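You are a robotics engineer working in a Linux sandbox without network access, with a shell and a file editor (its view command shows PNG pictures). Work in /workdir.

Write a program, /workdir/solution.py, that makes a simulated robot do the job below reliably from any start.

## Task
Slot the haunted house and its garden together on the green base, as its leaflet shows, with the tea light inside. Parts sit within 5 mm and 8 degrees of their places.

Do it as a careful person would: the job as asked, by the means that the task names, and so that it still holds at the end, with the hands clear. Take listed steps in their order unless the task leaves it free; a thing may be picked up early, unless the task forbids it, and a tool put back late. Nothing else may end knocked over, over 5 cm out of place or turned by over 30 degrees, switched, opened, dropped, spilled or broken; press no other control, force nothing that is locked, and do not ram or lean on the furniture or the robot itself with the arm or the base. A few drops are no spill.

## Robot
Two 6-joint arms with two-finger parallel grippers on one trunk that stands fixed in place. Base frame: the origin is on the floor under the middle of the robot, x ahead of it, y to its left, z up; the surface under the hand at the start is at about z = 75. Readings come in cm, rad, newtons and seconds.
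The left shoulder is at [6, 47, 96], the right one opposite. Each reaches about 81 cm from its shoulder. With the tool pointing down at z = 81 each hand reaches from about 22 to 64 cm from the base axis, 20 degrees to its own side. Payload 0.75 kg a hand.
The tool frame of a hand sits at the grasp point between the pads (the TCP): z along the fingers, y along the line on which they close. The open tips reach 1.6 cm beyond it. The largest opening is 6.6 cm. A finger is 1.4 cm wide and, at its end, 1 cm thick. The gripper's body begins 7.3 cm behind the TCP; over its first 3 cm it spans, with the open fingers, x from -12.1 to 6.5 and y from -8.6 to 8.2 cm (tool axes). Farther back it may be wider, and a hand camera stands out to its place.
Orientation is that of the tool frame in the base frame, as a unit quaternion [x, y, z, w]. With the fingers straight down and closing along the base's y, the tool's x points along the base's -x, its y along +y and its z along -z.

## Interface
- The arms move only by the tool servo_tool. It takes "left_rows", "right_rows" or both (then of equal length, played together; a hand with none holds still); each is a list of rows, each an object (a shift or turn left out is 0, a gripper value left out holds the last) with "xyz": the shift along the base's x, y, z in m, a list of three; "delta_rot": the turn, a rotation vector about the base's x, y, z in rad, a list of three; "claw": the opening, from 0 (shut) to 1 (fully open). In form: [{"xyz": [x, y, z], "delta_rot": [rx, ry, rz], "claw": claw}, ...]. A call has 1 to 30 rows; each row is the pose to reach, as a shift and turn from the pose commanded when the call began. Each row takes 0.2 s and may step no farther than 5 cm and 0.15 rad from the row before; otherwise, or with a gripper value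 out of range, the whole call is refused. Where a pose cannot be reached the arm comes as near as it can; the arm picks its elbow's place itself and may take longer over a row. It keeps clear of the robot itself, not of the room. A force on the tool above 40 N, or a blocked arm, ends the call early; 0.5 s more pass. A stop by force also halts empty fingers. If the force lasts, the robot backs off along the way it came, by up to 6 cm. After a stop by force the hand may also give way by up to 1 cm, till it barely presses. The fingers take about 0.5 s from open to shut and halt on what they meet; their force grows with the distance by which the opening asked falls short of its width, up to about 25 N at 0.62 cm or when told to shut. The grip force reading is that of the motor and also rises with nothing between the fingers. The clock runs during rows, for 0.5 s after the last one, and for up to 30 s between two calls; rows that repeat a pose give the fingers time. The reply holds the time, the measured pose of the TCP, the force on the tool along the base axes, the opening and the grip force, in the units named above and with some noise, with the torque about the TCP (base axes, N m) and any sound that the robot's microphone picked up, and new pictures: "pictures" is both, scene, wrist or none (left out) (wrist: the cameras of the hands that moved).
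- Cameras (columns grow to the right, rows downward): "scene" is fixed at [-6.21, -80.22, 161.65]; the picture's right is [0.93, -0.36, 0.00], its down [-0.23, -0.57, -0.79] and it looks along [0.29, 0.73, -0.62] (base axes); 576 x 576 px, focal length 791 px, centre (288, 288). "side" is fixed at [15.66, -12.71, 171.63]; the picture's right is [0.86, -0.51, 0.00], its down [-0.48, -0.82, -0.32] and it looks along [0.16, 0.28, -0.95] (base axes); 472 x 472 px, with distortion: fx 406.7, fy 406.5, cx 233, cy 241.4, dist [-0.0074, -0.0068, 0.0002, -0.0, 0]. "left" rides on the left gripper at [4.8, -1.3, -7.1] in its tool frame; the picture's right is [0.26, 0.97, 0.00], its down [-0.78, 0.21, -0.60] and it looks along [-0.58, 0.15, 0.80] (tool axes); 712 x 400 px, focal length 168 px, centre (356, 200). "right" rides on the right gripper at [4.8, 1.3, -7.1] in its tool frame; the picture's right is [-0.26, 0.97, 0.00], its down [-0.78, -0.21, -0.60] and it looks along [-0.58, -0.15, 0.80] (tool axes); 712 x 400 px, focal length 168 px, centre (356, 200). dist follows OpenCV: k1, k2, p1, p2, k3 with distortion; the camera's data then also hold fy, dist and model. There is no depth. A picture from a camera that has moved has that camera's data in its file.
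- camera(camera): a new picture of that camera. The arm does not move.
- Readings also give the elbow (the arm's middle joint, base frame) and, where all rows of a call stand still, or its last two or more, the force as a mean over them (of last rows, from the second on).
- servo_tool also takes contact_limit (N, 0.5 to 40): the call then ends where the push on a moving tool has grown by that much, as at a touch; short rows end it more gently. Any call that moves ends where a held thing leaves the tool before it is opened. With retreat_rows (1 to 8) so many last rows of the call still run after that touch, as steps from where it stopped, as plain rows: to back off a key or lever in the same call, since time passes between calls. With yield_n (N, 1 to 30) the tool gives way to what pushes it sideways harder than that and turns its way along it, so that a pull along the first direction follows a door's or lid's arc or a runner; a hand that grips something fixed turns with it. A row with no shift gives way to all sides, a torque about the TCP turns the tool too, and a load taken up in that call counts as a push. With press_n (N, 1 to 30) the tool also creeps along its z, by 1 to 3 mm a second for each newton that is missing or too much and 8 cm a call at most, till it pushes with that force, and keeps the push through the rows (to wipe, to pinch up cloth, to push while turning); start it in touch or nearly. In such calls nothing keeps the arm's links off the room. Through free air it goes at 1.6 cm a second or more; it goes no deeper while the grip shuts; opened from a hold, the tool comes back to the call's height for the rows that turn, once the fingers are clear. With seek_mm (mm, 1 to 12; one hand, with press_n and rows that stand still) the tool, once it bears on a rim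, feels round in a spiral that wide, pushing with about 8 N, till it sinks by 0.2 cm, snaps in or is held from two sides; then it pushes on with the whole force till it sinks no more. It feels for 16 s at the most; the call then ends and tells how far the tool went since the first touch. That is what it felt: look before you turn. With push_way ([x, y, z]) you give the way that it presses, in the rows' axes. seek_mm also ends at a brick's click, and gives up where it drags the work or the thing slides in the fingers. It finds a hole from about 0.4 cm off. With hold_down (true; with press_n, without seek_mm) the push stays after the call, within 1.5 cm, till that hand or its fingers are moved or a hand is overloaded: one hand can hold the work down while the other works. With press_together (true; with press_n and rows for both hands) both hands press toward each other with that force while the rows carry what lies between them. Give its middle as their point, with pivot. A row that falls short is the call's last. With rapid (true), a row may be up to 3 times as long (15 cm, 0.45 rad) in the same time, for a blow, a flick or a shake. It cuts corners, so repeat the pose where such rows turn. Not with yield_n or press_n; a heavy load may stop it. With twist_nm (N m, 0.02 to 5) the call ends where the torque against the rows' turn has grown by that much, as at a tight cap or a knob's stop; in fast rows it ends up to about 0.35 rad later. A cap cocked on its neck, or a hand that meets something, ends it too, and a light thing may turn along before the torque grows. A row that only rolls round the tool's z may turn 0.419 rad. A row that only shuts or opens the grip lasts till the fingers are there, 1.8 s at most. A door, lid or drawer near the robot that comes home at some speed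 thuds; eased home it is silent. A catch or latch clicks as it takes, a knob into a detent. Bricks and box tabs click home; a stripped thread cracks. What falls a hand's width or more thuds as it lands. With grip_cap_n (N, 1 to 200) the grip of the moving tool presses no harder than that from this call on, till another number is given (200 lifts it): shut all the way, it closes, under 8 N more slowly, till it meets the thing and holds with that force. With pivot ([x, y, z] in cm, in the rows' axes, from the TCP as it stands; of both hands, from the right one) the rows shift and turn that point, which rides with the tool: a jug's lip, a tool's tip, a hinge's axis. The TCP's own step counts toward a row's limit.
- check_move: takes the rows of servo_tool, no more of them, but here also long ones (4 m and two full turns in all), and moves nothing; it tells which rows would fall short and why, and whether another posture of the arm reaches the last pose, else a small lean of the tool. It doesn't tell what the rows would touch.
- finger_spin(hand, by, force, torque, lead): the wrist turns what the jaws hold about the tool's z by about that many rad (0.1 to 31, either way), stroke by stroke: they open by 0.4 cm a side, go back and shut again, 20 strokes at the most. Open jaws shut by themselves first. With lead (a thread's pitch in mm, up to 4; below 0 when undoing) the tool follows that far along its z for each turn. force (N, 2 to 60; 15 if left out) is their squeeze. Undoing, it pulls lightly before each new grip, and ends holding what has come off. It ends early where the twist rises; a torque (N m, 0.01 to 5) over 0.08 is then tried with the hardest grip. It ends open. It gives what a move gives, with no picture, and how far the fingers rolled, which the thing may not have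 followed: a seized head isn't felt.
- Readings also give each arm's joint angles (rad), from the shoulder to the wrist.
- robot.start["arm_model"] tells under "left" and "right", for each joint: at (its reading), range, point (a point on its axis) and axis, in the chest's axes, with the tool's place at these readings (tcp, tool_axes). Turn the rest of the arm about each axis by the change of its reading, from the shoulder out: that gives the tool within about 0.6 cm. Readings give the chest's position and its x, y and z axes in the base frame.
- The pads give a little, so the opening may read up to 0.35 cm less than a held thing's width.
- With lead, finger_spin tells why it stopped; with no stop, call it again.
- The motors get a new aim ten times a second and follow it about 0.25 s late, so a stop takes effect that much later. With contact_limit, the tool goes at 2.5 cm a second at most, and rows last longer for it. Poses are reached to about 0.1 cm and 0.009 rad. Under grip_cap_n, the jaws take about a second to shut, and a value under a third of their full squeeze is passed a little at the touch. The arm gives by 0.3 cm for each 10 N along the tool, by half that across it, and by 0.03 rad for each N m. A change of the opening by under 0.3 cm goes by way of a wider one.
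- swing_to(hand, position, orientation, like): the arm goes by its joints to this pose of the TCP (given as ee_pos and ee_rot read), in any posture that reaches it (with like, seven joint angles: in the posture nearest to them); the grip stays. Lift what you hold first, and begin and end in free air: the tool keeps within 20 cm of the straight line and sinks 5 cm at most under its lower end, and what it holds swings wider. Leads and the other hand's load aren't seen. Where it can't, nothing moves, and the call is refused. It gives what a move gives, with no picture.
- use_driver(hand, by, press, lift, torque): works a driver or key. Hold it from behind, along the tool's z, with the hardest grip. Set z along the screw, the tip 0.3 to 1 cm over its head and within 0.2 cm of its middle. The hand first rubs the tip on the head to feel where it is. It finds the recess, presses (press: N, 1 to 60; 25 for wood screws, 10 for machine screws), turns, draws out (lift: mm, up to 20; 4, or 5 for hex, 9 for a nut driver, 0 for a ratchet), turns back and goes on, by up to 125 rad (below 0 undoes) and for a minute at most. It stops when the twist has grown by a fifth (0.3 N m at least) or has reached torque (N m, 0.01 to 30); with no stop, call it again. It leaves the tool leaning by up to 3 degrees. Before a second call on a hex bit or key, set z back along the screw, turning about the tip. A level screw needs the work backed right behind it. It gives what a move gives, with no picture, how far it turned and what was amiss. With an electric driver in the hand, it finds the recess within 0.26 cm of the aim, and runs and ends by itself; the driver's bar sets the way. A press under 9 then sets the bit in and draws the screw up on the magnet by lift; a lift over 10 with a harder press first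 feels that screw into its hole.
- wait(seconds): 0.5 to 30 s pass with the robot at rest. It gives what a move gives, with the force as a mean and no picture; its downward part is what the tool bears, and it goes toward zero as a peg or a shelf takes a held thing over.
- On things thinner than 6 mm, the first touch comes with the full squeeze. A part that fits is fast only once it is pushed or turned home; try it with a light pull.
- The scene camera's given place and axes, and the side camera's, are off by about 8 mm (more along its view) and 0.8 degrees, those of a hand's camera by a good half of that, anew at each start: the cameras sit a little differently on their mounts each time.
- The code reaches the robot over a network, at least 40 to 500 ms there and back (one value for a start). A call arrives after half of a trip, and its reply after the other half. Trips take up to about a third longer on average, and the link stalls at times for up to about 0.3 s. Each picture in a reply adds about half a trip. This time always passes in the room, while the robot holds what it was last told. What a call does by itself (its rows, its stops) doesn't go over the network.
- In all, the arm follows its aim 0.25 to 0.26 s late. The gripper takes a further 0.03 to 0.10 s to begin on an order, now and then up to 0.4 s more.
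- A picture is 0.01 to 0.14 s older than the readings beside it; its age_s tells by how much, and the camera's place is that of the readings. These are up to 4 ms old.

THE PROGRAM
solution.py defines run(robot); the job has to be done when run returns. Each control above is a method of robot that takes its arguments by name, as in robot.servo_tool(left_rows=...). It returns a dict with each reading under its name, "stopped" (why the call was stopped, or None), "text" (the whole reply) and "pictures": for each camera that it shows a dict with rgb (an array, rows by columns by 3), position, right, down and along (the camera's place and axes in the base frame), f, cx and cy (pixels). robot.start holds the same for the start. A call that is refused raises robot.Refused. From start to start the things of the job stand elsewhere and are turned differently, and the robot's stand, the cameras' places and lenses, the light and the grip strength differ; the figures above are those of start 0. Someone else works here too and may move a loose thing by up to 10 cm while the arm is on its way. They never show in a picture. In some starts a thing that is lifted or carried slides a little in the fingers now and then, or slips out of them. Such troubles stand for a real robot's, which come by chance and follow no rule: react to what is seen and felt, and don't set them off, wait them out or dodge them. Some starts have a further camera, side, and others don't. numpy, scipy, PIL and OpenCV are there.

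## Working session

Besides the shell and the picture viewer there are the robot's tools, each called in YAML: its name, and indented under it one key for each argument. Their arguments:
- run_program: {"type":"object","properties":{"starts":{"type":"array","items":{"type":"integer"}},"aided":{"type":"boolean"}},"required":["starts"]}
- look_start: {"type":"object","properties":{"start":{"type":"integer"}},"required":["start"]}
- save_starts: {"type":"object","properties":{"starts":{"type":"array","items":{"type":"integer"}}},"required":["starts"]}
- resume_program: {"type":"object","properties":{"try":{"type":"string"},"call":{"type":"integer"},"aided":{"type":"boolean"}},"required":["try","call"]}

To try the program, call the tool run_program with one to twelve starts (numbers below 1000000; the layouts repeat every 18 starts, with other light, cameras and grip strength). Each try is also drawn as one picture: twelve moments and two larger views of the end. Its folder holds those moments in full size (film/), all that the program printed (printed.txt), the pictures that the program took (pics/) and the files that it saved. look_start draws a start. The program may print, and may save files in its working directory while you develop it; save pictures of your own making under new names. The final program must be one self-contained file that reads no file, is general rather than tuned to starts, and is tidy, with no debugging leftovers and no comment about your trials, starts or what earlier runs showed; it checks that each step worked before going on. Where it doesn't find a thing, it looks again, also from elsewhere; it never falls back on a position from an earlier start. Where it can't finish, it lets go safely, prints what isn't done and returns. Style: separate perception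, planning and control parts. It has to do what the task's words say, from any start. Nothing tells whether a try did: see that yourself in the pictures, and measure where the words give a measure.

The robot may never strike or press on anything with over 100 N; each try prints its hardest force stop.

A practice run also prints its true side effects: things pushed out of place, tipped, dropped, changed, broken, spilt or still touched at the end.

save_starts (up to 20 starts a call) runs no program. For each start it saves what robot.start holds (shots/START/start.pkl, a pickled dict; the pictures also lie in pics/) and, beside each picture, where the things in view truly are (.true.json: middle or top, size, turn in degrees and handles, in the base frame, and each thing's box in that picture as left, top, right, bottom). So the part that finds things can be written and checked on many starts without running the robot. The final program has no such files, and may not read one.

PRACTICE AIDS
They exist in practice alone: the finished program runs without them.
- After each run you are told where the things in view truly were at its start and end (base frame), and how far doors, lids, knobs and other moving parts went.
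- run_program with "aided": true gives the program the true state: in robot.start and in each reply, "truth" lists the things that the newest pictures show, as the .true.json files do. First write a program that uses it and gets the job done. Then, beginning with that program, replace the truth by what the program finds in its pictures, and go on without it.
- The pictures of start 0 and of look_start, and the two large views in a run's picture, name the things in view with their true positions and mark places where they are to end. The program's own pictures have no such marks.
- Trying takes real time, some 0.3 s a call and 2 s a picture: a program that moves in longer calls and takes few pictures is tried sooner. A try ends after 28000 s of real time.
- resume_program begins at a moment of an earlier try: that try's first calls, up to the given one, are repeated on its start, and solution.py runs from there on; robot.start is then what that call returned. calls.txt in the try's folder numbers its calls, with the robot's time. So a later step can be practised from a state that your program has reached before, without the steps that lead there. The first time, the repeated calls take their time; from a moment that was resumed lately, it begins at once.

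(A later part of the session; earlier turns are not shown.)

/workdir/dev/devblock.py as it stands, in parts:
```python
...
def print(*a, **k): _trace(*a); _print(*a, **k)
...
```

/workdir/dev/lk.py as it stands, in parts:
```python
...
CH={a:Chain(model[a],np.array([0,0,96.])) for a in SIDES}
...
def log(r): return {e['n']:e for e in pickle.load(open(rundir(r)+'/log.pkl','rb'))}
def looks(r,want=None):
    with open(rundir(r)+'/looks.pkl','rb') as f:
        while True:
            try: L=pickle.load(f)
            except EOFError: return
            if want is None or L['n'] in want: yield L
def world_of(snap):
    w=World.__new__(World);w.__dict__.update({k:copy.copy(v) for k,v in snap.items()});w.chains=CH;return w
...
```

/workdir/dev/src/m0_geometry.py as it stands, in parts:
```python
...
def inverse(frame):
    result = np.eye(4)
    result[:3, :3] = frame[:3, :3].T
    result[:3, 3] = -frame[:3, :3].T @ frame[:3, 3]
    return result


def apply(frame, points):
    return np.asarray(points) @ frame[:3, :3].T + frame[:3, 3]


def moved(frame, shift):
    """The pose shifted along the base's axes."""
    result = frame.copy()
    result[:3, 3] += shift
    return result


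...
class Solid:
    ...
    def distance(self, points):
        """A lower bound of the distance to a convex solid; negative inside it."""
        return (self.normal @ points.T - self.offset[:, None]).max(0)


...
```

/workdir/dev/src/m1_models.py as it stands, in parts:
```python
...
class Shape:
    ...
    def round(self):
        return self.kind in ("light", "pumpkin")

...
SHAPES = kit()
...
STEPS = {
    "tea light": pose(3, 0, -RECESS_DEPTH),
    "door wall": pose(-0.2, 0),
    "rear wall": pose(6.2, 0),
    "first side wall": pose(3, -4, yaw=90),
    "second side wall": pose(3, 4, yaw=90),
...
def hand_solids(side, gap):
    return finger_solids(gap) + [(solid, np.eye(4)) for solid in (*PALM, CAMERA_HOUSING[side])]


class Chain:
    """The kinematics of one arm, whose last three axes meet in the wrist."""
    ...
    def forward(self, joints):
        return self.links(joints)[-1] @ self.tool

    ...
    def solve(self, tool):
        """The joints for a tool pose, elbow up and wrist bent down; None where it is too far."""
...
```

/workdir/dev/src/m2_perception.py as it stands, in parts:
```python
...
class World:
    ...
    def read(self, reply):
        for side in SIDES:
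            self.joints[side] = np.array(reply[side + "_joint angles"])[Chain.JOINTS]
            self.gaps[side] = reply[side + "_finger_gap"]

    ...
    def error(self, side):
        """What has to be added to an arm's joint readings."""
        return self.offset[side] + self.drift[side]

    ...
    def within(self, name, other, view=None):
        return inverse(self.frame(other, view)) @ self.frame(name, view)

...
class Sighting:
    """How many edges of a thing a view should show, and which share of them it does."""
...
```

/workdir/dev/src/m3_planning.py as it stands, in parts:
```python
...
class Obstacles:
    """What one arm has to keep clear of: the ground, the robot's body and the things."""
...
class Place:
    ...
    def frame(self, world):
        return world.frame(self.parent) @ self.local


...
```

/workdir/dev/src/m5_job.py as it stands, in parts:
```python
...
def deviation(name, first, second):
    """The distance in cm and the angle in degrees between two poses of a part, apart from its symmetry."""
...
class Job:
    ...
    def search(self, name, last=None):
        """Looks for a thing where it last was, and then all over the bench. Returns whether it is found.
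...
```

run_program:
  starts: [39,40,41,44,45,46,47,49,50,53,55,60]

```text
start 39: the program ran to its end; ended at 2280 s after 832 calls; force stops 0; side effects: none; picture: runs/015_start39/film.png
truly, at the start (base frame, cm): slotted lawn base middle [32.7, 16.2, 75.7], turned -88.0 degrees; rear house wall middle [47.5, 39.5, 81.2], turned -90.0 degrees; door house wall middle [43.3, 39.5, 81.2], turned -90.0 degrees; short house wall middle [39.1, 39.5, 78.8], turned -90.0 degrees; short house wall middle [34.9, 39.5, 78.8], turned -90.0 degrees; plywood bat middle [35.8, -12.8, 77.2], turned -90.0 degrees; forked tree middle [44.2, -4.8, 80.9], turned -90.0 degrees; tall tree middle [44.2, -13.4, 80.9], turned -90.0 degrees; plywood moon middle [48.4, -9.0, 81.5], turned -90.0 degrees; plywood ghost middle [40.0, -13.0, 78.8], turned -90.0 degrees; plywood gravestone middle [35.8, -4.8, 77.9], turned -90.0 degrees; picket fence middle [30.7, 39.5, 77.4], turned -90.0 degrees; picket fence middle [26.5, 39.5, 77.4], turned -90.0 degrees; garden gate middle [40.0, -4.8, 78.3], turned -90.0 degrees; wooden pumpkin middle [24.1, -15.5, 76.8], turned -108.0 degrees; wooden pumpkin middle [47.6, -19.3, 76.3], turned 131.0 degrees
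truly, at the end (base frame, cm): slotted lawn base middle [33.0, 16.2, 75.7], turned -88.0 degrees; rear house wall middle [39.2, 16.4, 81.2], turned -88.0 degrees; door house wall middle [32.8, 16.2, 81.2], turned -88.0 degrees; short house wall middle [36.1, 12.3, 79.8], turned 2.0 degrees; short house wall middle [35.8, 20.3, 79.8], turned -178.0 degrees; plywood bat middle [35.9, 16.3, 89.0], turned -86.0 degrees; forked tree middle [36.8, 26.4, 80.9], turned -88.0 degrees; tall tree middle [36.9, 26.4, 81.9], turned 2.0 degrees; plywood moon middle [39.7, 6.1, 81.5], turned -89.0 degrees; plywood ghost middle [34.3, 6.0, 78.8], turned -89.0 degrees; plywood gravestone middle [29.8, 26.1, 77.9], turned -88.0 degrees; picket fence middle [25.8, 8.2, 77.4], turned -88.0 degrees; picket fence middle [25.3, 23.7, 77.4], turned -88.0 degrees; garden gate middle [25.6, 15.9, 78.3], turned -88.0 degrees; wooden pumpkin middle [29.0, 20.3, 77.5], turned 77.0 degrees; wooden pumpkin middle [29.2, 10.9, 77.5], turned -165.0 degrees
rear wall: it does not show in its place
rear wall: it was not found
second side wall: it does not show in its place
second side wall: it was not found
Not done: rear wall, second side wall

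start 40: the program ran to its end; ended at 1758 s after 758 calls; force stops 0; side effects: none; picture: runs/015_start40/film.png
truly, at the start (base frame, cm): slotted lawn base middle [37.5, 13.9, 75.7], turned -86.0 degrees; rear house wall middle [52.5, 39.5, 81.2], turned -90.0 degrees; door house wall middle [48.3, 39.5, 81.2], turned -90.0 degrees; short house wall middle [44.1, 39.5, 78.8], turned -90.0 degrees; short house wall middle [39.9, 39.5, 78.8], turned -90.0 degrees; plywood bat middle [40.8, -12.8, 77.2], turned -90.0 degrees; forked tree middle [49.2, -4.8, 80.9], turned -90.0 degrees; tall tree middle [49.2, -13.4, 80.9], turned -90.0 degrees; plywood moon middle [53.4, -9.0, 81.5], turned -90.0 degrees; plywood ghost middle [45.0, -13.0, 78.8], turned -90.0 degrees; plywood gravestone middle [40.8, -4.8, 77.9], turned -90.0 degrees; picket fence middle [35.7, 39.5, 77.4], turned -90.0 degrees; picket fence middle [31.5, 39.5, 77.4], turned -90.0 degrees; garden gate middle [45.0, -4.8, 78.3], turned -90.0 degrees; wooden pumpkin middle [60.2, -10.7, 76.8], turned -122.0 degrees; wooden pumpkin middle [56.4, 0.5, 76.8], turned 57.0 degrees
truly, at the end (base frame, cm): slotted lawn base middle [37.9, 14.2, 75.7], turned -86.0 degrees; rear house wall middle [44.1, 14.6, 81.2], turned -86.0 degrees; door house wall middle [37.7, 14.1, 81.2], turned -86.0 degrees; short house wall middle [41.2, 10.4, 79.8], turned 4.0 degrees; short house wall middle [40.6, 18.3, 79.8], turned -176.0 degrees; plywood bat middle [40.9, 14.3, 89.0], turned -86.0 degrees; forked tree middle [41.5, 24.5, 80.9], turned -86.0 degrees; tall tree middle [41.5, 24.4, 81.9], turned 4.0 degrees; plywood moon middle [45.0, 4.4, 81.5], turned -86.0 degrees;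 plywood ghost middle [39.6, 4.0, 78.8], turned -86.0 degrees; plywood gravestone middle [34.4, 24.0, 77.9], turned -86.0 degrees; picket fence middle [31.1, 5.9, 77.4], turned -86.0 degrees; picket fence middle [30.0, 21.5, 77.4], turned -86.0 degrees; garden gate middle [30.5, 13.8, 78.3], turned -86.0 degrees; wooden pumpkin middle [34.4, 8.7, 77.5], turned -147.0 degrees; wooden pumpkin middle [33.8, 18.1, 77.5], turned 16.0 degrees
All parts are in their places.

start 41: the program ran to its end; ended at 1872 s after 947 calls; force stops 0; side effects: none; picture: runs/015_start41/film.png
truly, at the start (base frame, cm): slotted lawn base middle [42.6, 12.0, 75.7], turned -90.0 degrees; rear house wall middle [57.5, 34.5, 81.2], turned -90.0 degrees; door house wall middle [53.3, 34.5, 81.2], turned -90.0 degrees; short house wall middle [49.1, 34.5, 78.8], turned -90.0 degrees; short house wall middle [44.9, 34.5, 78.8], turned -90.0 degrees; plywood bat middle [45.8, -17.8, 77.2], turned -90.0 degrees; forked tree middle [54.2, -9.8, 80.9], turned -90.0 degrees; tall tree middle [54.2, -18.4, 80.9], turned -90.0 degrees; plywood moon middle [58.4, -14.0, 81.5], turned -90.0 degrees; plywood ghost middle [50.0, -18.0, 78.8], turned -90.0 degrees; plywood gravestone middle [45.8, -9.8, 77.9], turned -90.0 degrees; picket fence middle [40.7, 34.5, 77.4], turned -90.0 degrees; picket fence middle [36.5, 34.5, 77.4], turned -90.0 degrees; garden gate middle [50.0, -9.8, 78.3], turned -90.0 degrees; wooden pumpkin middle [65.3, -23.5, 76.4], turned -99.0 degrees; wooden pumpkin middle [63.6, -8.0, 76.3], turned -96.0 degrees
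truly, at the end (base frame, cm): slotted lawn base middle [43.1, 12.2, 75.7], turned -91.0 degrees; rear house wall middle [49.2, 12.2, 81.2], turned -91.0 degrees; door house wall middle [42.8, 12.2, 81.2], turned -91.0 degrees; short house wall middle [46.0, 8.2, 79.8], turned -1.0 degrees; short house wall middle [46.1, 16.2, 79.8], turned 179.0 degrees; plywood bat middle [46.0, 12.2, 89.0], turned -91.0 degrees; forked tree middle [47.4, 22.2, 80.9], turned 90.0 degrees; tall tree middle [47.5, 22.3, 81.9], turned 0.0 degrees; plywood moon middle [49.4, 1.9, 81.5], turned -91.0 degrees; plywood ghost middle [43.9, 2.0, 78.8], turned -91.0 degrees; plywood gravestone middle [40.3, 22.2, 77.9], turned 90.0 degrees; picket fence middle [35.6, 4.5, 77.4], turned -91.0 degrees; picket fence middle [35.7, 20.1, 77.4], turned 89.0 degrees; garden gate middle [35.7, 12.3, 78.3], turned -90.0 degrees; wooden pumpkin middle [39.1, 7.1, 77.5], turned -81.0 degrees; wooden pumpkin middle [39.2, 16.4, 77.5], turned -78.0 degrees
ghost: it does not go in
All parts are in their places.

start 44: the program ran to its end; ended at 1646 s after 745 calls; force stops 0; side effects: house pumpkin0 on the floor; picture: runs/015_start44/film.png
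truly, at the start (base frame, cm): slotted lawn base middle [31.6, 10.4, 75.7], turned -93.0 degrees; rear house wall middle [47.5, 34.5, 81.2], turned -90.0 degrees; door house wall middle [43.3, 34.5, 81.2], turned -90.0 degrees; short house wall middle [39.1, 34.5, 78.8], turned -90.0 degrees; short house wall middle [34.9, 34.5, 78.8], turned -90.0 degrees; plywood bat middle [35.8, -17.8, 77.2], turned -90.0 degrees; forked tree middle [44.2, -9.8, 80.9], turned -90.0 degrees; tall tree middle [44.2, -18.4, 80.9], turned -90.0 degrees; plywood moon middle [48.4, -14.0, 81.5], turned -90.0 degrees; plywood ghost middle [40.0, -18.0, 78.8], turned -90.0 degrees; plywood gravestone middle [35.8, -9.8, 77.9], turned -90.0 degrees; picket fence middle [30.7, 34.5, 77.4], turned -90.0 degrees; picket fence middle [26.5, 34.5, 77.4], turned -90.0 degrees; garden gate middle [40.0, -9.8, 78.3], turned -90.0 degrees; wooden pumpkin middle [24.5, -12.8, 76.8], turned 52.0 degrees; wooden pumpkin middle [56.2, -15.9, 76.3], turned -75.0 degrees
truly, at the end (base frame, cm): slotted lawn base middle [31.7, 10.5, 75.7], turned -93.0 degrees; rear house wall middle [37.9, 10.2, 81.2], turned -94.0 degrees; door house wall middle [31.5, 10.6, 81.2], turned -94.0 degrees; short house wall middle [34.5, 6.4, 79.8], turned -3.0 degrees; short house wall middle [35.0, 14.3, 79.8], turned 177.0 degrees; plywood bat middle [34.7, 10.4, 89.0], turned -93.0 degrees; forked tree middle [36.6, 20.3, 80.9], turned -93.0 degrees; tall tree middle [36.6, 20.3, 81.9], turned -3.0 degrees; plywood moon middle [37.5, -0.2, 81.5], turned -93.0 degrees; plywood ghost middle [32.2, 0.2, 78.8], turned -93.0 degrees; plywood gravestone middle [29.5, 20.6, 77.9], turned -93.0 degrees; picket fence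 middle [23.9, 3.2, 77.4], turned -93.0 degrees; picket fence middle [24.8, 18.8, 77.4], turned -93.0 degrees; garden gate middle [24.4, 11.0, 78.3], turned -93.0 degrees; wooden pumpkin middle [11.1, -29.1, 1.4], turned 140.0 degrees; wooden pumpkin middle [27.6, 5.5, 77.5], turned 24.0 degrees
first pumpkin: it was not found
Not done: first pumpkin

start 45: the program ran to its end; ended at 1860 s after 809 calls; force stops 0; side effects: none; picture: runs/015_start45/film.png
truly, at the start (base frame, cm): slotted lawn base middle [37.6, 12.9, 75.7], turned -95.0 degrees; rear house wall middle [52.5, 34.5, 81.2], turned -90.0 degrees; door house wall middle [48.3, 34.5, 81.2], turned -90.0 degrees; short house wall middle [44.1, 34.5, 78.8], turned -90.0 degrees; short house wall middle [39.9, 34.5, 78.8], turned -90.0 degrees; plywood bat middle [40.8, -17.8, 77.2], turned -90.0 degrees; forked tree middle [49.2, -9.8, 80.9], turned -90.0 degrees; tall tree middle [49.2, -18.4, 80.9], turned -90.0 degrees; plywood moon middle [53.4, -14.0, 81.5], turned -90.0 degrees; plywood ghost middle [45.0, -18.0, 78.8], turned -90.0 degrees; plywood gravestone middle [40.8, -9.8, 77.9], turned -90.0 degrees; picket fence middle [35.7, 34.5, 77.4], turned -90.0 degrees; picket fence middle [31.5, 34.5, 77.4], turned -90.0 degrees; garden gate middle [45.0, -9.8, 78.3], turned -90.0 degrees; wooden pumpkin middle [36.5, -23.7, 76.8], turned -167.0 degrees; wooden pumpkin middle [30.9, -10.6, 76.8], turned -56.0 degrees
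truly, at the end (base frame, cm): slotted lawn base middle [37.8, 13.0, 75.7], turned -95.0 degrees; rear house wall middle [43.9, 12.4, 81.2], turned -95.0 degrees; door house wall middle [37.6, 13.1, 81.2], turned -95.0 degrees; short house wall middle [40.4, 8.7, 79.8], turned -6.0 degrees; short house wall middle [41.2, 16.7, 79.8], turned -5.0 degrees; plywood bat middle [40.7, 12.8, 89.0], turned -96.0 degrees; forked tree middle [43.0, 22.6, 80.9], turned 85.0 degrees; tall tree middle [43.0, 22.6, 81.9], turned -4.0 degrees; plywood moon middle [43.2, 2.1, 81.5], turned -95.0 degrees; plywood ghost middle [37.8, 2.6, 78.8], turned -96.0 degrees; plywood gravestone middle [35.9, 23.2, 77.9], turned -94.0 degrees; picket fence middle [29.7, 5.9, 77.4], turned -95.0 degrees; picket fence middle [31.1, 21.5, 77.4], turned -95.0 degrees; garden gate middle [30.4, 13.7, 78.3], turned -95.0 degrees; wooden pumpkin middle [33.4, 8.1, 77.5], turned 110.0 degrees; wooden pumpkin middle [34.3, 17.5, 77.5], turned -33.0 degrees
rear wall: it does not show in its place
rear wall: it was not found
Not done: rear wall

start 46: the program ran to its end; ended at 2414 s after 964 calls; force stops 0; side effects: none; picture: runs/015_start46/film.png
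truly, at the start (base frame, cm): slotted lawn base middle [32.2, 11.8, 75.7], turned -95.0 degrees; rear house wall middle [47.5, 34.5, 81.2], turned -90.0 degrees; door house wall middle [43.3, 34.5, 81.2], turned -90.0 degrees; short house wall middle [39.1, 34.5, 78.8], turned -90.0 degrees; short house wall middle [34.9, 34.5, 78.8], turned -90.0 degrees; plywood bat middle [35.8, -17.8, 77.2], turned -90.0 degrees; forked tree middle [44.2, -9.8, 80.9], turned -90.0 degrees; tall tree middle [44.2, -18.4, 80.9], turned -90.0 degrees; plywood moon middle [48.4, -14.0, 81.5], turned -90.0 degrees; plywood ghost middle [40.0, -18.0, 78.8], turned -90.0 degrees; plywood gravestone middle [35.8, -9.8, 77.9], turned -90.0 degrees; picket fence middle [30.7, 34.5, 77.4], turned -90.0 degrees; picket fence middle [26.5, 34.5, 77.4], turned -90.0 degrees; garden gate middle [40.0, -9.8, 78.3], turned -90.0 degrees; wooden pumpkin middle [28.1, -25.5, 76.3], turned 158.0 degrees; wooden pumpkin middle [24.9, -16.0, 76.8], turned 86.0 degrees
truly, at the end (base frame, cm): slotted lawn base middle [32.4, 11.8, 75.7], turned -95.0 degrees; rear house wall middle [38.5, 11.4, 81.2], turned -95.0 degrees; door house wall middle [32.2, 11.9, 81.2], turned -95.0 degrees; short house wall middle [35.0, 7.6, 79.8], turned -5.0 degrees; short house wall middle [35.7, 15.6, 79.8], turned 175.0 degrees; plywood bat middle [35.4, 11.7, 89.0], turned -94.0 degrees; forked tree middle [37.7, 21.4, 80.9], turned -95.0 degrees; tall tree middle [37.6, 21.4, 81.9], turned -4.0 degrees; plywood moon middle [37.9, 1.0, 81.5], turned -95.0 degrees; plywood ghost middle [32.5, 1.5, 78.8], turned -95.0 degrees; plywood gravestone middle [30.4, 22.0, 77.9], turned -95.0 degrees; picket fence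 middle [24.3, 4.7, 77.4], turned -95.0 degrees; picket fence middle [25.7, 20.3, 77.4], turned -94.0 degrees; garden gate middle [25.0, 12.5, 78.3], turned -95.0 degrees; wooden pumpkin middle [28.0, 7.0, 77.5], turned -93.0 degrees; wooden pumpkin middle [28.9, 16.4, 77.5], turned -178.0 degrees
tea light: the fingers did not get round it
tea light: the fingers did not get round it
rear wall: it does not show in its place
rear wall: it was not found
second side wall: it does not show in its place
second side wall: it was not found
Not done: rear wall, second side wall

start 47: the program ran to its end; ended at 1734 s after 792 calls; force stops 0; side effects: none; picture: runs/015_start47/film.png
truly, at the start (base frame, cm): slotted lawn base middle [33.2, 10.8, 75.7], turned -92.0 degrees; rear house wall middle [47.5, 34.5, 81.2], turned -90.0 degrees; door house wall middle [43.3, 34.5, 81.2], turned -90.0 degrees; short house wall middle [39.1, 34.5, 78.8], turned -90.0 degrees; short house wall middle [34.9, 34.5, 78.8], turned -90.0 degrees; plywood bat middle [35.8, -17.8, 77.2], turned -90.0 degrees; forked tree middle [44.2, -9.8, 80.9], turned -90.0 degrees; tall tree middle [44.2, -18.4, 80.9], turned -90.0 degrees; plywood moon middle [48.4, -14.0, 81.5], turned -90.0 degrees; plywood ghost middle [40.0, -18.0, 78.8], turned -90.0 degrees; plywood gravestone middle [35.8, -9.8, 77.9], turned -90.0 degrees; picket fence middle [30.7, 34.5, 77.4], turned -90.0 degrees; picket fence middle [26.5, 34.5, 77.4], turned -90.0 degrees; garden gate middle [40.0, -9.8, 78.3], turned -90.0 degrees; wooden pumpkin middle [34.7, -23.6, 76.8], turned 166.0 degrees; wooden pumpkin middle [47.9, 3.9, 76.8], turned 13.0 degrees
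truly, at the end (base frame, cm): slotted lawn base middle [33.6, 11.1, 75.7], turned -92.0 degrees; rear house wall middle [39.8, 10.9, 81.2], turned -92.0 degrees; door house wall middle [33.4, 11.1, 81.2], turned -92.0 degrees; short house wall middle [36.4, 7.0, 79.8], turned -2.0 degrees; short house wall middle [36.6, 15.0, 79.8], turned -2.0 degrees; plywood bat middle [36.5, 11.1, 89.0], turned -90.0 degrees; forked tree middle [38.2, 21.0, 80.9], turned -92.0 degrees; tall tree middle [38.1, 21.0, 81.9], turned -1.0 degrees; plywood moon middle [39.7, 0.6, 81.5], turned -92.0 degrees; plywood ghost middle [34.3, 0.8, 78.8], turned -92.0 degrees; plywood gravestone middle [31.1, 21.1, 77.9], turned -92.0 degrees; picket fence middle [26.0, 3.6, 77.4], turned -92.0 degrees; picket fence middle [26.4, 19.2, 77.4], turned -91.0 degrees; garden gate middle [26.2, 11.3, 78.3], turned -92.0 degrees; wooden pumpkin middle [29.6, 6.0, 77.5], turned 77.0 degrees; wooden pumpkin middle [29.9, 15.4, 77.5], turned -45.0 degrees
All parts are in their places.

start 49: the program ran to its end; ended at 1551 s after 710 calls; force stops 0; side effects: none; picture: runs/015_start49/film.png
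truly, at the start (base frame, cm): slotted lawn base middle [31.8, 18.9, 75.7], turned -88.0 degrees; rear house wall middle [47.5, 39.5, 81.2], turned -90.0 degrees; door house wall middle [43.3, 39.5, 81.2], turned -90.0 degrees; short house wall middle [39.1, 39.5, 78.8], turned -90.0 degrees; short house wall middle [34.9, 39.5, 78.8], turned -90.0 degrees; plywood bat middle [35.8, -12.8, 77.2], turned -90.0 degrees; forked tree middle [44.2, -4.8, 80.9], turned -90.0 degrees; tall tree middle [44.2, -13.4, 80.9], turned -90.0 degrees; plywood moon middle [48.4, -9.0, 81.5], turned -90.0 degrees; plywood ghost middle [40.0, -13.0, 78.8], turned -90.0 degrees; plywood gravestone middle [35.8, -4.8, 77.9], turned -90.0 degrees; picket fence middle [30.7, 39.5, 77.4], turned -90.0 degrees; picket fence middle [26.5, 39.5, 77.4], turned -90.0 degrees; garden gate middle [40.0, -4.8, 78.3], turned -90.0 degrees; wooden pumpkin middle [27.1, -1.8, 76.8], turned 121.0 degrees; wooden pumpkin middle [26.5, -13.3, 76.8], turned -136.0 degrees
truly, at the end (base frame, cm): slotted lawn base middle [31.9, 18.9, 75.7], turned -88.0 degrees; rear house wall middle [38.1, 19.2, 81.2], turned -88.0 degrees; door house wall middle [31.7, 18.9, 81.2], turned -88.0 degrees; short house wall middle [35.0, 15.0, 79.8], turned 2.0 degrees; short house wall middle [34.7, 23.0, 79.8], turned 2.0 degrees; plywood bat middle [35.0, 19.1, 89.0], turned -88.0 degrees; forked tree middle [35.8, 29.1, 80.9], turned -88.0 degrees; tall tree middle [35.8, 29.0, 81.9], turned 2.0 degrees; plywood moon middle [38.7, 8.8, 81.5], turned -88.0 degrees; plywood ghost middle [33.3, 8.7, 78.8], turned -88.0 degrees; plywood gravestone middle [28.7, 28.7, 77.9], turned -88.0 degrees; picket fence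 middle [24.8, 10.9, 77.4], turned -88.0 degrees; picket fence middle [24.2, 26.4, 77.4], turned -88.0 degrees; garden gate middle [24.5, 18.6, 78.3], turned -87.0 degrees; wooden pumpkin middle [27.9, 22.9, 77.5], turned -72.0 degrees; wooden pumpkin middle [28.2, 13.5, 77.5], turned -16.0 degrees
All parts are in their places.

start 50: the program ran to its end; ended at 1983 s after 832 calls; force stops 0; side effects: none; picture: runs/015_start50/film.png
truly, at the start (base frame, cm): slotted lawn base middle [41.3, 11.5, 75.7], turned -91.0 degrees; rear house wall middle [57.5, 34.5, 81.2], turned -90.0 degrees; door house wall middle [53.3, 34.5, 81.2], turned -90.0 degrees; short house wall middle [49.1, 34.5, 78.8], turned -90.0 degrees; short house wall middle [44.9, 34.5, 78.8], turned -90.0 degrees; plywood bat middle [45.8, -17.8, 77.2], turned -90.0 degrees; forked tree middle [54.2, -9.8, 80.9], turned -90.0 degrees; tall tree middle [54.2, -18.4, 80.9], turned -90.0 degrees; plywood moon middle [58.4, -14.0, 81.5], turned -90.0 degrees; plywood ghost middle [50.0, -18.0, 78.8], turned -90.0 degrees; plywood gravestone middle [45.8, -9.8, 77.9], turned -90.0 degrees; picket fence middle [40.7, 34.5, 77.4], turned -90.0 degrees; picket fence middle [36.5, 34.5, 77.4], turned -90.0 degrees; garden gate middle [50.0, -9.8, 78.3], turned -90.0 degrees; wooden pumpkin middle [53.4, -24.8, 76.8], turned -154.0 degrees; wooden pumpkin middle [33.6, -14.9, 76.8], turned 108.0 degrees
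truly, at the end (base frame, cm): slotted lawn base middle [41.1, 11.6, 75.7], turned -92.0 degrees; rear house wall middle [47.3, 11.5, 81.2], turned -91.0 degrees; door house wall middle [41.0, 11.7, 81.2], turned -92.0 degrees; short house wall middle [44.1, 7.6, 79.8], turned -2.0 degrees; short house wall middle [44.3, 15.5, 79.8], turned 178.0 degrees; plywood bat middle [44.1, 11.6, 89.0], turned -91.0 degrees; forked tree middle [45.7, 21.5, 80.9], turned 88.0 degrees; tall tree middle [45.7, 21.5, 81.9], turned -1.0 degrees; plywood moon middle [47.3, 1.2, 81.5], turned -92.0 degrees; plywood ghost middle [41.9, 1.4, 78.8], turned -92.0 degrees; plywood gravestone middle [38.6, 21.8, 77.9], turned 89.0 degrees; picket fence middle [33.5, 4.1, 77.4], turned -91.0 degrees; picket fence middle [33.9, 19.6, 77.4], turned -92.0 degrees; garden gate middle [33.8, 11.9, 78.3], turned -91.0 degrees; wooden pumpkin middle [37.1, 6.5, 77.5], turned 122.0 degrees; wooden pumpkin middle [37.4, 16.0, 77.5], turned -174.0 degrees
All parts are in their places.

start 53: the program ran to its end; ended at 1335 s after 693 calls; force stops 0; side effects: none; picture: runs/015_start53/film.png
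truly, at the start (base frame, cm): slotted lawn base middle [38.4, 11.5, 75.7], turned -90.0 degrees; rear house wall middle [52.5, 34.5, 81.2], turned -90.0 degrees; door house wall middle [48.3, 34.5, 81.2], turned -90.0 degrees; short house wall middle [44.1, 34.5, 78.8], turned -90.0 degrees; short house wall middle [39.9, 34.5, 78.8], turned -90.0 degrees; plywood bat middle [40.8, -17.8, 77.2], turned -90.0 degrees; forked tree middle [49.2, -9.8, 80.9], turned -90.0 degrees; tall tree middle [49.2, -18.4, 80.9], turned -90.0 degrees; plywood moon middle [53.4, -14.0, 81.5], turned -90.0 degrees; plywood ghost middle [45.0, -18.0, 78.8], turned -90.0 degrees; plywood gravestone middle [40.8, -9.8, 77.9], turned -90.0 degrees; picket fence middle [35.7, 34.5, 77.4], turned -90.0 degrees; picket fence middle [31.5, 34.5, 77.4], turned -90.0 degrees; garden gate middle [45.0, -9.8, 78.3], turned -90.0 degrees; wooden pumpkin middle [57.3, -20.6, 76.8], turned -59.0 degrees; wooden pumpkin middle [29.1, -12.5, 76.8], turned -85.0 degrees
truly, at the end (base frame, cm): slotted lawn base middle [38.5, 11.4, 75.7], turned -90.0 degrees; rear house wall middle [44.7, 11.4, 81.2], turned -90.0 degrees; door house wall middle [38.4, 11.5, 81.2], turned -89.0 degrees; short house wall middle [41.5, 7.5, 79.8], turned 0.0 degrees; short house wall middle [41.5, 15.5, 79.8], turned -180.0 degrees; plywood bat middle [41.5, 11.5, 89.0], turned -90.0 degrees; forked tree middle [42.7, 21.5, 80.9], turned 90.0 degrees; tall tree middle [42.7, 21.5, 81.9], turned 1.0 degrees; plywood moon middle [45.0, 1.2, 81.5], turned -89.0 degrees; plywood ghost middle [39.6, 1.1, 78.8], turned -90.0 degrees; plywood gravestone middle [35.6, 21.4, 77.9], turned -89.0 degrees; picket fence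 middle [31.2, 3.6, 77.4], turned -89.0 degrees; picket fence middle [31.0, 19.2, 77.4], turned -90.0 degrees; garden gate middle [31.1, 11.4, 78.3], turned -90.0 degrees; wooden pumpkin middle [34.7, 6.2, 77.5], turned -57.0 degrees; wooden pumpkin middle [34.6, 15.6, 77.5], turned -7.0 degrees
tea light: it is not where it was
All parts are in their places.

start 55: the program ran to its end; ended at 1741 s after 871 calls; force stops 0; side effects: none; picture: runs/015_start55/film.png
truly, at the start (base frame, cm): slotted lawn base middle [42.5, 10.5, 75.7], turned -97.0 degrees; rear house wall middle [57.5, 34.5, 81.2], turned -90.0 degrees; door house wall middle [53.3, 34.5, 81.2], turned -90.0 degrees; short house wall middle [49.1, 34.5, 78.8], turned -90.0 degrees; short house wall middle [44.9, 34.5, 78.8], turned -90.0 degrees; plywood bat middle [45.8, -17.8, 77.2], turned -90.0 degrees; forked tree middle [54.2, -9.8, 80.9], turned -90.0 degrees; tall tree middle [54.2, -18.4, 80.9], turned -90.0 degrees; plywood moon middle [58.4, -14.0, 81.5], turned -90.0 degrees; plywood ghost middle [50.0, -18.0, 78.8], turned -90.0 degrees; plywood gravestone middle [45.8, -9.8, 77.9], turned -90.0 degrees; picket fence middle [40.7, 34.5, 77.4], turned -90.0 degrees; picket fence middle [36.5, 34.5, 77.4], turned -90.0 degrees; garden gate middle [50.0, -9.8, 78.3], turned -90.0 degrees; wooden pumpkin middle [31.2, -24.6, 76.3], turned 67.0 degrees; wooden pumpkin middle [54.1, -24.5, 76.8], turned -38.0 degrees
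truly, at the end (base frame, cm): slotted lawn base middle [42.9, 11.1, 75.7], turned -98.0 degrees; rear house wall middle [49.0, 10.2, 81.2], turned -97.0 degrees; door house wall middle [42.7, 11.1, 81.2], turned -97.0 degrees; short house wall middle [45.3, 6.7, 79.8], turned -8.0 degrees; short house wall middle [46.4, 14.6, 79.8], turned 172.0 degrees; plywood bat middle [45.8, 10.6, 89.0], turned -100.0 degrees; forked tree middle [48.5, 20.5, 80.9], turned 82.0 degrees; tall tree middle [48.4, 20.5, 81.9], turned -7.0 degrees; plywood moon middle [47.8, 0.0, 81.5], turned -98.0 degrees; plywood ghost middle [42.5, 0.7, 78.8], turned -98.0 degrees; plywood gravestone middle [41.4, 21.4, 77.9], turned 83.0 degrees; picket fence middle [34.5, 4.4, 77.4], turned -98.0 degrees; picket fence middle [36.6, 19.8, 77.4], turned 82.0 degrees; garden gate middle [35.6, 12.2, 78.3], turned -98.0 degrees; wooden pumpkin middle [39.6, 15.7, 77.5], turned 5.0 degrees; wooden pumpkin middle [38.3, 6.6, 77.6], turned -49.0 degrees
All parts are in their places.

start 60: the program ran to its end; ended at 1584 s after 716 calls; force stops 0; side effects: none; picture: runs/015_start60/film.png
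truly, at the start (base frame, cm): slotted lawn base middle [28.4, 16.5, 75.7], turned -90.0 degrees; rear house wall middle [42.5, 39.5, 81.2], turned -90.0 degrees; door house wall middle [38.3, 39.5, 81.2], turned -90.0 degrees; short house wall middle [34.1, 39.5, 78.8], turned -90.0 degrees; short house wall middle [29.9, 39.5, 78.8], turned -90.0 degrees; plywood bat middle [30.8, -12.8, 77.2], turned -90.0 degrees; forked tree middle [39.2, -4.8, 80.9], turned -90.0 degrees; tall tree middle [39.2, -13.4, 80.9], turned -90.0 degrees; plywood moon middle [43.4, -9.0, 81.5], turned -90.0 degrees; plywood ghost middle [35.0, -13.0, 78.8], turned -90.0 degrees; plywood gravestone middle [30.8, -4.8, 77.9], turned -90.0 degrees; picket fence middle [25.7, 39.5, 77.4], turned -90.0 degrees; picket fence middle [21.5, 39.5, 77.4], turned -90.0 degrees; garden gate middle [35.0, -4.8, 78.3], turned -90.0 degrees; wooden pumpkin middle [19.9, -4.2, 76.3], turned 129.0 degrees; wooden pumpkin middle [34.2, -20.6, 76.8], turned 35.0 degrees
truly, at the end (base frame, cm): slotted lawn base middle [28.5, 16.5, 75.7], turned -90.0 degrees; rear house wall middle [34.7, 16.6, 81.2], turned -90.0 degrees; door house wall middle [28.3, 16.6, 81.2], turned -90.0 degrees; short house wall middle [31.5, 12.6, 79.8], turned 0.0 degrees; short house wall middle [31.5, 20.6, 79.8], turned 0.0 degrees; plywood bat middle [31.4, 16.6, 89.0], turned -90.0 degrees; forked tree middle [32.6, 26.5, 80.9], turned -90.0 degrees; tall tree middle [32.7, 26.5, 81.9], turned 179.0 degrees; plywood moon middle [35.2, 6.3, 81.5], turned -90.0 degrees; plywood ghost middle [29.5, 6.2, 78.8], turned -90.0 degrees; plywood gravestone middle [25.7, 26.5, 77.9], turned -90.0 degrees; picket fence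 middle [21.1, 8.7, 77.4], turned 90.0 degrees; picket fence middle [21.1, 24.3, 77.4], turned 90.0 degrees; garden gate middle [21.1, 16.5, 78.3], turned -90.0 degrees; wooden pumpkin middle [24.6, 20.7, 77.5], turned 134.0 degrees; wooden pumpkin middle [24.5, 11.3, 77.5], turned -141.0 degrees
All parts are in their places.
```

```bash
cd /workdir; ls runs/015_start44 runs/015_start44/film | tr '\n' ' '; grep -n "=====\|TEXT\|STOP" runs/015_start44/trace.txt | tr '\n' ';' | cut -c1-1500; echo; awk '/===== first pumpkin/{p=1} p{print; n++} n>34{exit}' runs/015_start44/trace.txt | cut -c1-250
```

```text
runs/015_start44: calls.txt end.pkl film film.png log.pkl looks.pkl pics printed.txt solution.py state_132.pkl state_183.pkl state_226.pkl state_23.pkl state_257.pkl state_291.pkl state_323.pkl state_392.pkl state_420.pkl state_466.pkl state_495.pkl state_564.pkl state_61.pkl state_641.pkl state_680.pkl state_707.pkl state_94.pkl trace.txt  runs/015_start44/film: 00_0s.png 01_83s.png 02_143s.png 03_205s.png 04_289s.png 05_407s.png 06_505s.png 07_714s.png 08_983s.png 09_1296s.png 10_1447s.png 11_1646s.png 35:[23 100s] ===== tea light ;60:[61 200s] ===== door wall ;81:[94 264s] ===== rear wall ;102:[132 319s] ===== first side wall ;130:[183 398s] ===== second side wall ;156:[226 466s] ===== roof ;180:[257 529s] ===== bat ;208:[291 597s] ===== forked tree ;231:[323 669s] ===== tall tree ;280:[392 799s] ===== gravestone ;297:[415 847s]    STOP stopped in row 1 (left hand): the force on the tool changed by as much as was asked; the commanded pose now li;303:[420 854s] ===== ghost ;332:[466 928s] ===== moon ;353:[495 971s] ===== first pumpkin ;357:[499 982s]    TEXT heard: thud;423:[564 1182s] ===== second pumpkin ;482:[641 1418s] ===== gate ;505:[680 1489s] ===== first fence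 ;530:[707 1551s] ===== second fence ;

[495 971s] ===== first pumpkin 
[496 973s] search ('first pumpkin', array([ 24.25, -12.67,  76.83]))
[498 978s]    find first pumpkin 1 False  0.6s
[498 978s]    look r: base (149, 0.86) [('r', 'first pumpkin', (46, 0.0))]
[499 982s]    TEXT heard: thud
[500 983s]    find first pumpkin 1 False  0.7s
[500 983s]    look r: base (193, 0.84) [('r', 'first pumpkin', (46, 0.0))]
[500 983s]    find first pumpkin 2 False  1.5s
[502 988s]    find first pumpkin 1 False  0.8s
[502 988s]    look r: base (222, 0.88) 
[504 993s]    find first pumpkin 1 False  0.7s
[504 993s]    look r: base (429, 0.87) [('r', 'first pumpkin', (42, 0.0))]
[504 993s]    find first pumpkin 2 False  2.3s
[506 999s]    find first pumpkin 1 False  0.6s
[506 999s]    look r: base (197, 0.88) [('r', 'first pumpkin', (45, 0.0))]
[508 1005s]    look r: base (0, 0.0) 
[508 1005s]    find first pumpkin 2 False  2.2s
[510 1012s]    find first pumpkin 1 False  0.7s
[510 1012s]    look l: base (251, 0.72) [('l', 'first pumpkin', (55, 0.0))]
[512 1020s]    look l: base (343, 0.8) [('l', 'second side wall', (48, 0.28))]
[512 1020s]    find first pumpkin 2 False  2.1s
[514 1026s]    look r: base (0, 0.0) 
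[516 1031s]    find first pumpkin 1 False  0.9s
[516 1031s]    look r: base (210, 0.84) 
[516 1031s]    find first pumpkin 2 False  2.1s
[518 1037s]    find first pumpkin 1 False  0.8s
[518 1037s]    look r: base (175, 0.88) 
[520 1042s]    look r: base (251, 0.85) 
[520 1042s]    find first pumpkin 2 False  2.2s
[522 1049s]    look l: base (185, 0.81) 
[524 1055s]    look l: base (267, 0.84) [('l', 'leaflet', (67, 0.09))]
[524 1055s]    find first pumpkin 2 False  2.1s
[526 1061s]    look l: base (221, 0.84) [('l', 'leaflet', (109, 0.24))]
[528 1066s]    look l: base (135, 0.87) 
[528 1066s]    find first pumpkin 2 False  2.7s
```

```bash
cd /workdir; for r in 39 45; do awk '/\] review/{p=1} p{print; n++} n>14{exit}' runs/015_start$r/trace.txt | cut -c1-220; echo; done
```

```text
[674 1656s] review 
[676 1662s]    look l: base (187, 0.86) 
[676 1662s] park left
[679 1671s]    look r: base (276, 0.86) 
[679 1671s] park right
[683 1684s]    look l: base (163, 0.8) 
[683 1684s] park left
[686 1696s]    look r: base (138, 0.8) 
[686 1696s]   review -> ['rear wall', 'second side wall']
rear wall: it does not show in its place
[686 1696s] ===== rear wall {'unsure': True}
[686 1696s] search ('rear wall', array([39.2 , 16.64, 81.26]))
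[686 1696s] park right
[689 1706s]    look l: base (115, 0.82) 
[691 1712s]    look l: base (108, 0.83) 

[725 1535s] review 
[727 1542s]    look l: base (195, 0.89) 
[727 1542s] park left
[730 1551s]    look r: base (275, 0.86) 
[732 1557s]    look l: base (133, 0.85) 
[734 1565s]    look r: base (145, 0.85) 
[734 1565s]   review -> ['rear wall']
rear wall: it does not show in its place
[734 1565s] ===== rear wall {'unsure': True}
[734 1565s] search ('rear wall', array([44.11, 12.67, 81.17]))
[736 1571s]    look l: base (141, 0.87) [('l', 'leaflet', (138, 0.24))]
[738 1576s]    look l: base (124, 0.85) [('l', 'first side wall', (44, 0.31))]
[738 1576s]    find rear wall 2 False  4.1s
[740 1586s]    look l: base (94, 0.87) 
[742 1592s]    look l: base (215, 0.87) 
```

```bash
cd /workdir; cat > /tmp/a.py <<'E'
import sys;sys.path.insert(0,'dev')
from lk import *
L=log('15.44')
for n in range(490,501):
    r=L[n];print(n,r['time_s'],[(k,len(v)) for k,v in r['args'].items() if 'rows' in k],np.round(r['left_ee_pos']),np.round(r['right_ee_pos']),np.round(r['right_elbow']),r['right_wrist_force'],r['right_finger_gap'])
for K in looks('15.44'):
    if 380<K['n']<503: print(K['n'],[(v[0][0],s.get('first pumpkin')) for v,s in zip(K['views'],K['seen']) if s.get('first pumpkin',(0,0))[0]>5],end=' ')
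E
python3 /tmp/a.py; python3 dev/lk.py 15.44 498,500 1 full
```

```text
490 963.7 [('right_rows', 1)] [15.  3. 93.] [38.  0. 86.] [ 21. -24. 110.] [1.8, 3.2, 12.9] 0.24
491 964.5 [('left_rows', 1), ('right_rows', 1)] [15.  3. 93.] [38.  1. 86.] [ 21. -24. 110.] [3.0, 3.0, 13.3] 0.23
492 966.8 [('right_rows', 1)] [15.  3. 93.] [38.  1. 87.] [ 20. -24. 110.] [-6.6, -9.7, -0.9] 0.25
493 968.0 [('right_rows', 2)] [15.  3. 93.] [38.  1. 87.] [ 20. -24. 110.] [-4.4, -6.9, -1.3] 1.13
494 969.8 [('right_rows', 6)] [15.  3. 93.] [38.  1. 91.] [ 20. -25. 110.] [-0.1, 0.2, -2.9] 1.13
495 970.6 [('left_rows', 1), ('right_rows', 1)] [15.  3. 93.] [38.  1. 91.] [ 20. -25. 110.] [-0.9, -0.2, -2.6] 1.13
496 972.8 [('right_rows', 1)] [15.  3. 93.] [38.  1. 92.] [ 20. -25. 110.] [-5.0, -8.9, -1.9] 1.13
497 976.7 [('right_rows', 13)] [15.  3. 93.] [ 29. -14.  84.] [ 17. -34. 121.] [0.0, 1.2, 2.1] 6.6
498 977.5 [('right_rows', 1)] [15.  3. 93.] [ 29. -14.  84.] [ 17. -34. 121.] [0.5, 1.5, 2.0] 6.6
499 981.9 [('right_rows', 8)] [15.  3. 93.] [ 28. -12.  83.] [ 17. -28. 117.] [-2.8, -5.2, -0.3] 6.6
500 982.7 [('right_rows', 1)] [15.  3. 93.] [ 28. -12.  83.] [ 17. -28. 117.] [-1.5, -3.4, 0.7] 6.6
388 [('r', (37, 0.64))] 392 [('r', (37, 0.68))] 395 [('l', (54, 0.77))] 401 [('l', (60, 0.73))] 405 [] 407 [] 416 [] 420 [] 423 [('r', (55, 0.72))] 430 [('r', (55, 0.76))] 434 [('l', (18, 0.81))] 440 [] 448 [('l', (19, 0.84))] 451 [('l', (21, 0.85))] 462 [('l', (20, 0.86))] 466 [('l', (20, 0.87))] 468 [('r', (67, 0.76))] 475 [('r', (74, 0.75))] 478 [('l', (20, 0.88))] 482 [] 491 [('l', (19, 0.86))] 495 [('l', (19, 0.88))] 498 [('r', (46, 0.0))] 500 [('r', (46, 0.0))] 502 [('r', (34, 0.0))] 
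```

View /workdir/dev/a.png

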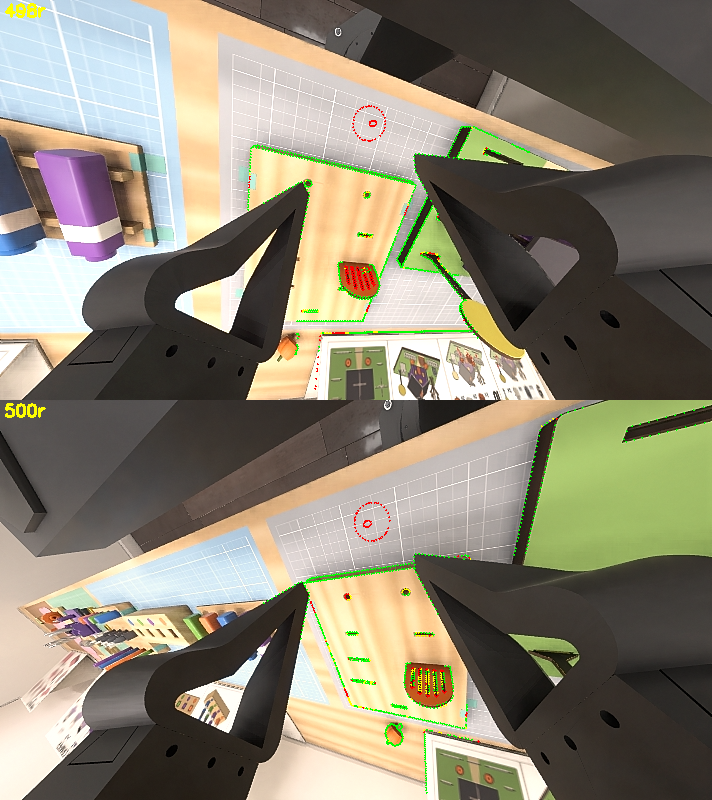

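```bash
cd /workdir; cat > /tmp/a.py <<'E'
import sys;sys.path.insert(0,'dev')
from lk import *
L=log('15.44');K=next(looks('15.44',[495]));w=world_of(K['after']);P=apply(w.frame('first pumpkin'),SHAPES['first pumpkin'].points)
T0=CH['right'].forward(np.array(L[496]['right_joint angles'])[Chain.JOINTS])
O=Obstacles(w,'right')
for r in L[497]['args']['right_rows']:
    T=moved(T0,100*np.array(r['xyz']));T[:3,:3]=Rotation.from_rotvec(r['delta_rot']).as_matrix()@T0[:3,:3]
    q=CH['right'].solve(T)+w.error('right');T=CH['right'].forward(q)
    print(T[:3,3],T[:3,2],'%.1f'%min(s.distance(apply(inverse(T@l),P)).min() for s,l in hand_solids('right',6.6)))
a=cv2.imread('runs/015_start44/film/08_983s.png');print(a.shape)
cv2.imwrite('dev/a.png',a)
E
python3 /tmp/a.py; sed -n 496,500p runs/015_start44/calls.txt
```

```text
[36.9  -0.81 93.5 ] [-0.04  0.03 -1.  ] 14.7
[36.29 -2.15 93.6 ] [-0.07  0.04 -1.  ] 14.5
[35.55 -3.58 93.65] [-0.11  0.05 -0.99] 14.2
[34.68 -5.11 93.66] [-0.14  0.06 -0.99] 14.4
[33.68 -6.73 93.63] [-0.18  0.07 -0.98] 14.4
[32.55 -8.41 93.54] [-0.21  0.08 -0.98] 14.4
[ 31.29 -10.15  93.39] [-0.24  0.09 -0.97] 14.2
[ 29.92 -11.94  93.19] [-0.27  0.11 -0.96] 13.8
[ 28.42 -13.77  92.92] [-0.29  0.12 -0.95] 13.3
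[ 28.43 -13.7   88.98] [-0.31  0.11 -0.94] 9.6
[ 28.39 -13.74  86.08] [-0.31  0.11 -0.94] 6.9
[ 28.31 -13.88  84.08] [-0.31  0.11 -0.94] 5.0
[ 28.25 -13.96  83.23] [-0.31  0.11 -0.94] 4.2
(400, 640, 3)
496 972.8 s servo_tool
497 976.7 s servo_tool
498 977.5 s servo_tool
499 981.9 s servo_tool
500 982.7 s servo_tool
```

View /workdir/dev/a.png

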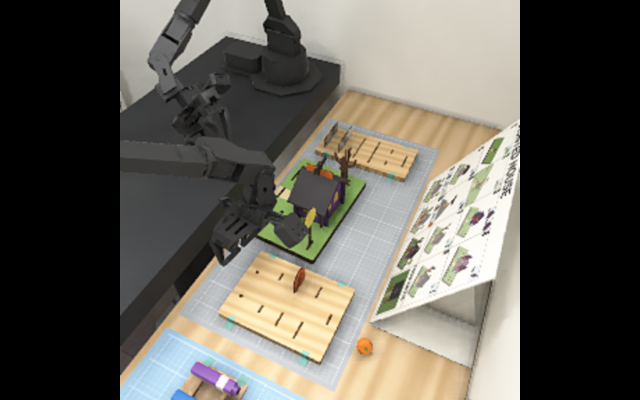

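```bash
cd /workdir; cat > /tmp/a.py <<'E'
import sys;sys.path.insert(0,'dev')
from lk import *
K=next(looks('15.44',[498]));im=cv2.imdecode(K['views'][0][1],1)[...,::-1]
cv2.imwrite('dev/a.png',cv2.resize(im[0:260,150:712],None,fx=2,fy=2,interpolation=cv2.INTER_CUBIC))
E
python3 /tmp/a.py
```

```text
(no output)
```

View /workdir/dev/a.png

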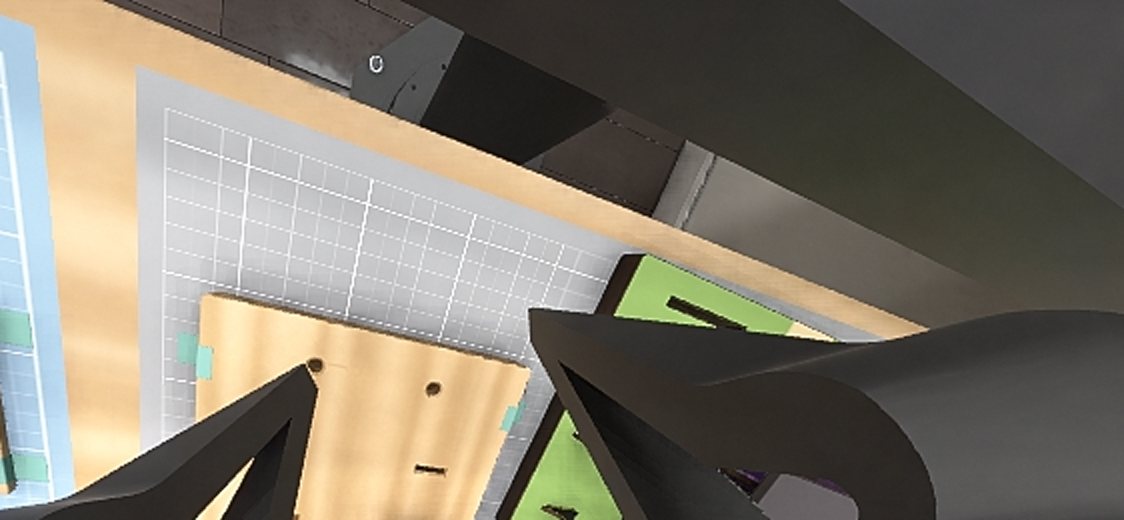

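```bash
cd /workdir; cat > /tmp/a.py <<'E'
import sys;sys.path.insert(0,'dev')
from lk import *
import re
for run in (39,45,46,40,41,47,49,50,53,55,60):
    t=open(f'runs/015_start{run}/trace.txt').read();a=int(re.search(r'\[(\d+) \d+s\] review',t)[1]);b=int(re.search(r'\[(\d+) \d+s\]   review ->',t)[1])
    S=[]
    for K in looks(f'15.{run}'):
        if a<K['n']<=b: S+=K['seen'];w=world_of(K['after'])
    print(run)
    for n in STEPS:
        s=[x.get(n,(0,0)) for x in S];good=sum(bool(Sighting(*x)) for x in s);d=deviation(n,w.within(n,'base'),STEPS[n])
        if good<2 or d[0]>.22 or d[1]>3.5: print('   ',n,s,np.array(d))
E
python3 /tmp/a.py
```

```text
39
    tea light [(0, 0.0), (0, 0.0), (0, 0.0), (0, 0.0)] [0.08 2.8 ]
    rear wall [(0, 0.0), (0, 0.0), (0, 0.0), (21, 0.46)] [0.08 1.08]
    second side wall [(9, 0.42), (10, 0.41), (0, 0.0), (0, 0.0)] [0.03 0.95]
45
    tea light [(0, 0.0), (0, 0.0), (0, 0.0), (0, 0.0)] [0.06 2.15]
    rear wall [(11, 0.07), (0, 0.0), (3, 0.0), (0, 0.0)] [0.1 0.1]
    first side wall [(19, 0.26), (30, 0.74), (0, 0.0), (0, 0.0)] [0.06 0.29]
    second side wall [(43, 0.36), (19, 0.78), (0, 0.0), (0, 0.0)] [0.07 0.53]
46
    tea light [(0, 0.0), (0, 0.0), (0, 0.0), (0, 0.0)] [0.03 2.45]
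    rear wall [(10, 0.18), (0, 0.0), (0, 0.0), (2, 0.0)] [0.07 0.54]
    first side wall [(16, 0.29), (36, 0.73), (0, 0.0), (0, 0.0)] [0.04 0.31]
    second side wall [(39, 0.4), (33, 0.41), (0, 0.0), (0, 0.0)] [0.07 0.45]
40
    tea light [(0, 0.0), (0, 0.0), (0, 0.0), (0, 0.0)] [0.09 2.82]
    rear wall [(0, 0.0), (0, 0.0), (0, 0.0), (19, 0.59)] [0.06 0.13]
41
    tea light [(0, 0.0), (0, 0.0), (0, 0.0), (0, 0.0)] [0.08 3.3 ]
    moon [(115, 0.64), (199, 0.12), (55, 0.59), (139, 0.59)] [0.23 2.63]
47
    tea light [(0, 0.0), (0, 0.0), (0, 0.0), (0, 0.0)] [0.1  3.25]
    rear wall [(11, 0.08), (0, 0.0), (0, 0.0), (21, 0.56)] [0.12 0.35]
49
    tea light [(0, 0.0), (0, 0.0), (0, 0.0), (0, 0.0)] [0.08 2.29]
50
    tea light [(0, 0.0), (0, 0.0), (0, 0.0), (0, 0.0)] [0.04 2.86]
    rear wall [(0, 0.0), (0, 0.0), (0, 0.0), (28, 0.63)] [0.05 0.53]
53
    tea light [(0, 0.0), (0, 0.0), (0, 0.0), (0, 0.0)] [0.07 2.35]
    rear wall [(0, 0.0), (0, 0.0), (0, 0.0), (25, 0.72)] [0.05 0.36]
55
    tea light [(0, 0.0), (0, 0.0), (0, 0.0), (0, 0.0)] [0.08 2.74]
    rear wall [(0, 0.0), (0, 0.0), (0, 0.0), (23, 0.58)] [0.17 0.63]
    second pumpkin [(35, 0.57), (46, 0.59), (44, 0.55), (51, 0.57)] [0.14 4.86]
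60
    tea light [(0, 0.0), (0, 0.0), (0, 0.0), (0, 0.0)] [0.05 1.33]
    rear wall [(0, 0.0), (26, 0.66), (2, 0.0), (1, 0.0)] [0.08 0.23]
    second side wall [(13, 0.74), (0, 0.0), (11, 0.52), (0, 0.0)] [0.08 0.4 ]
    moon [(128, 0.82), (201, 0.86), (42, 0.8), (90, 0.78)] [0.31 2.89]
```

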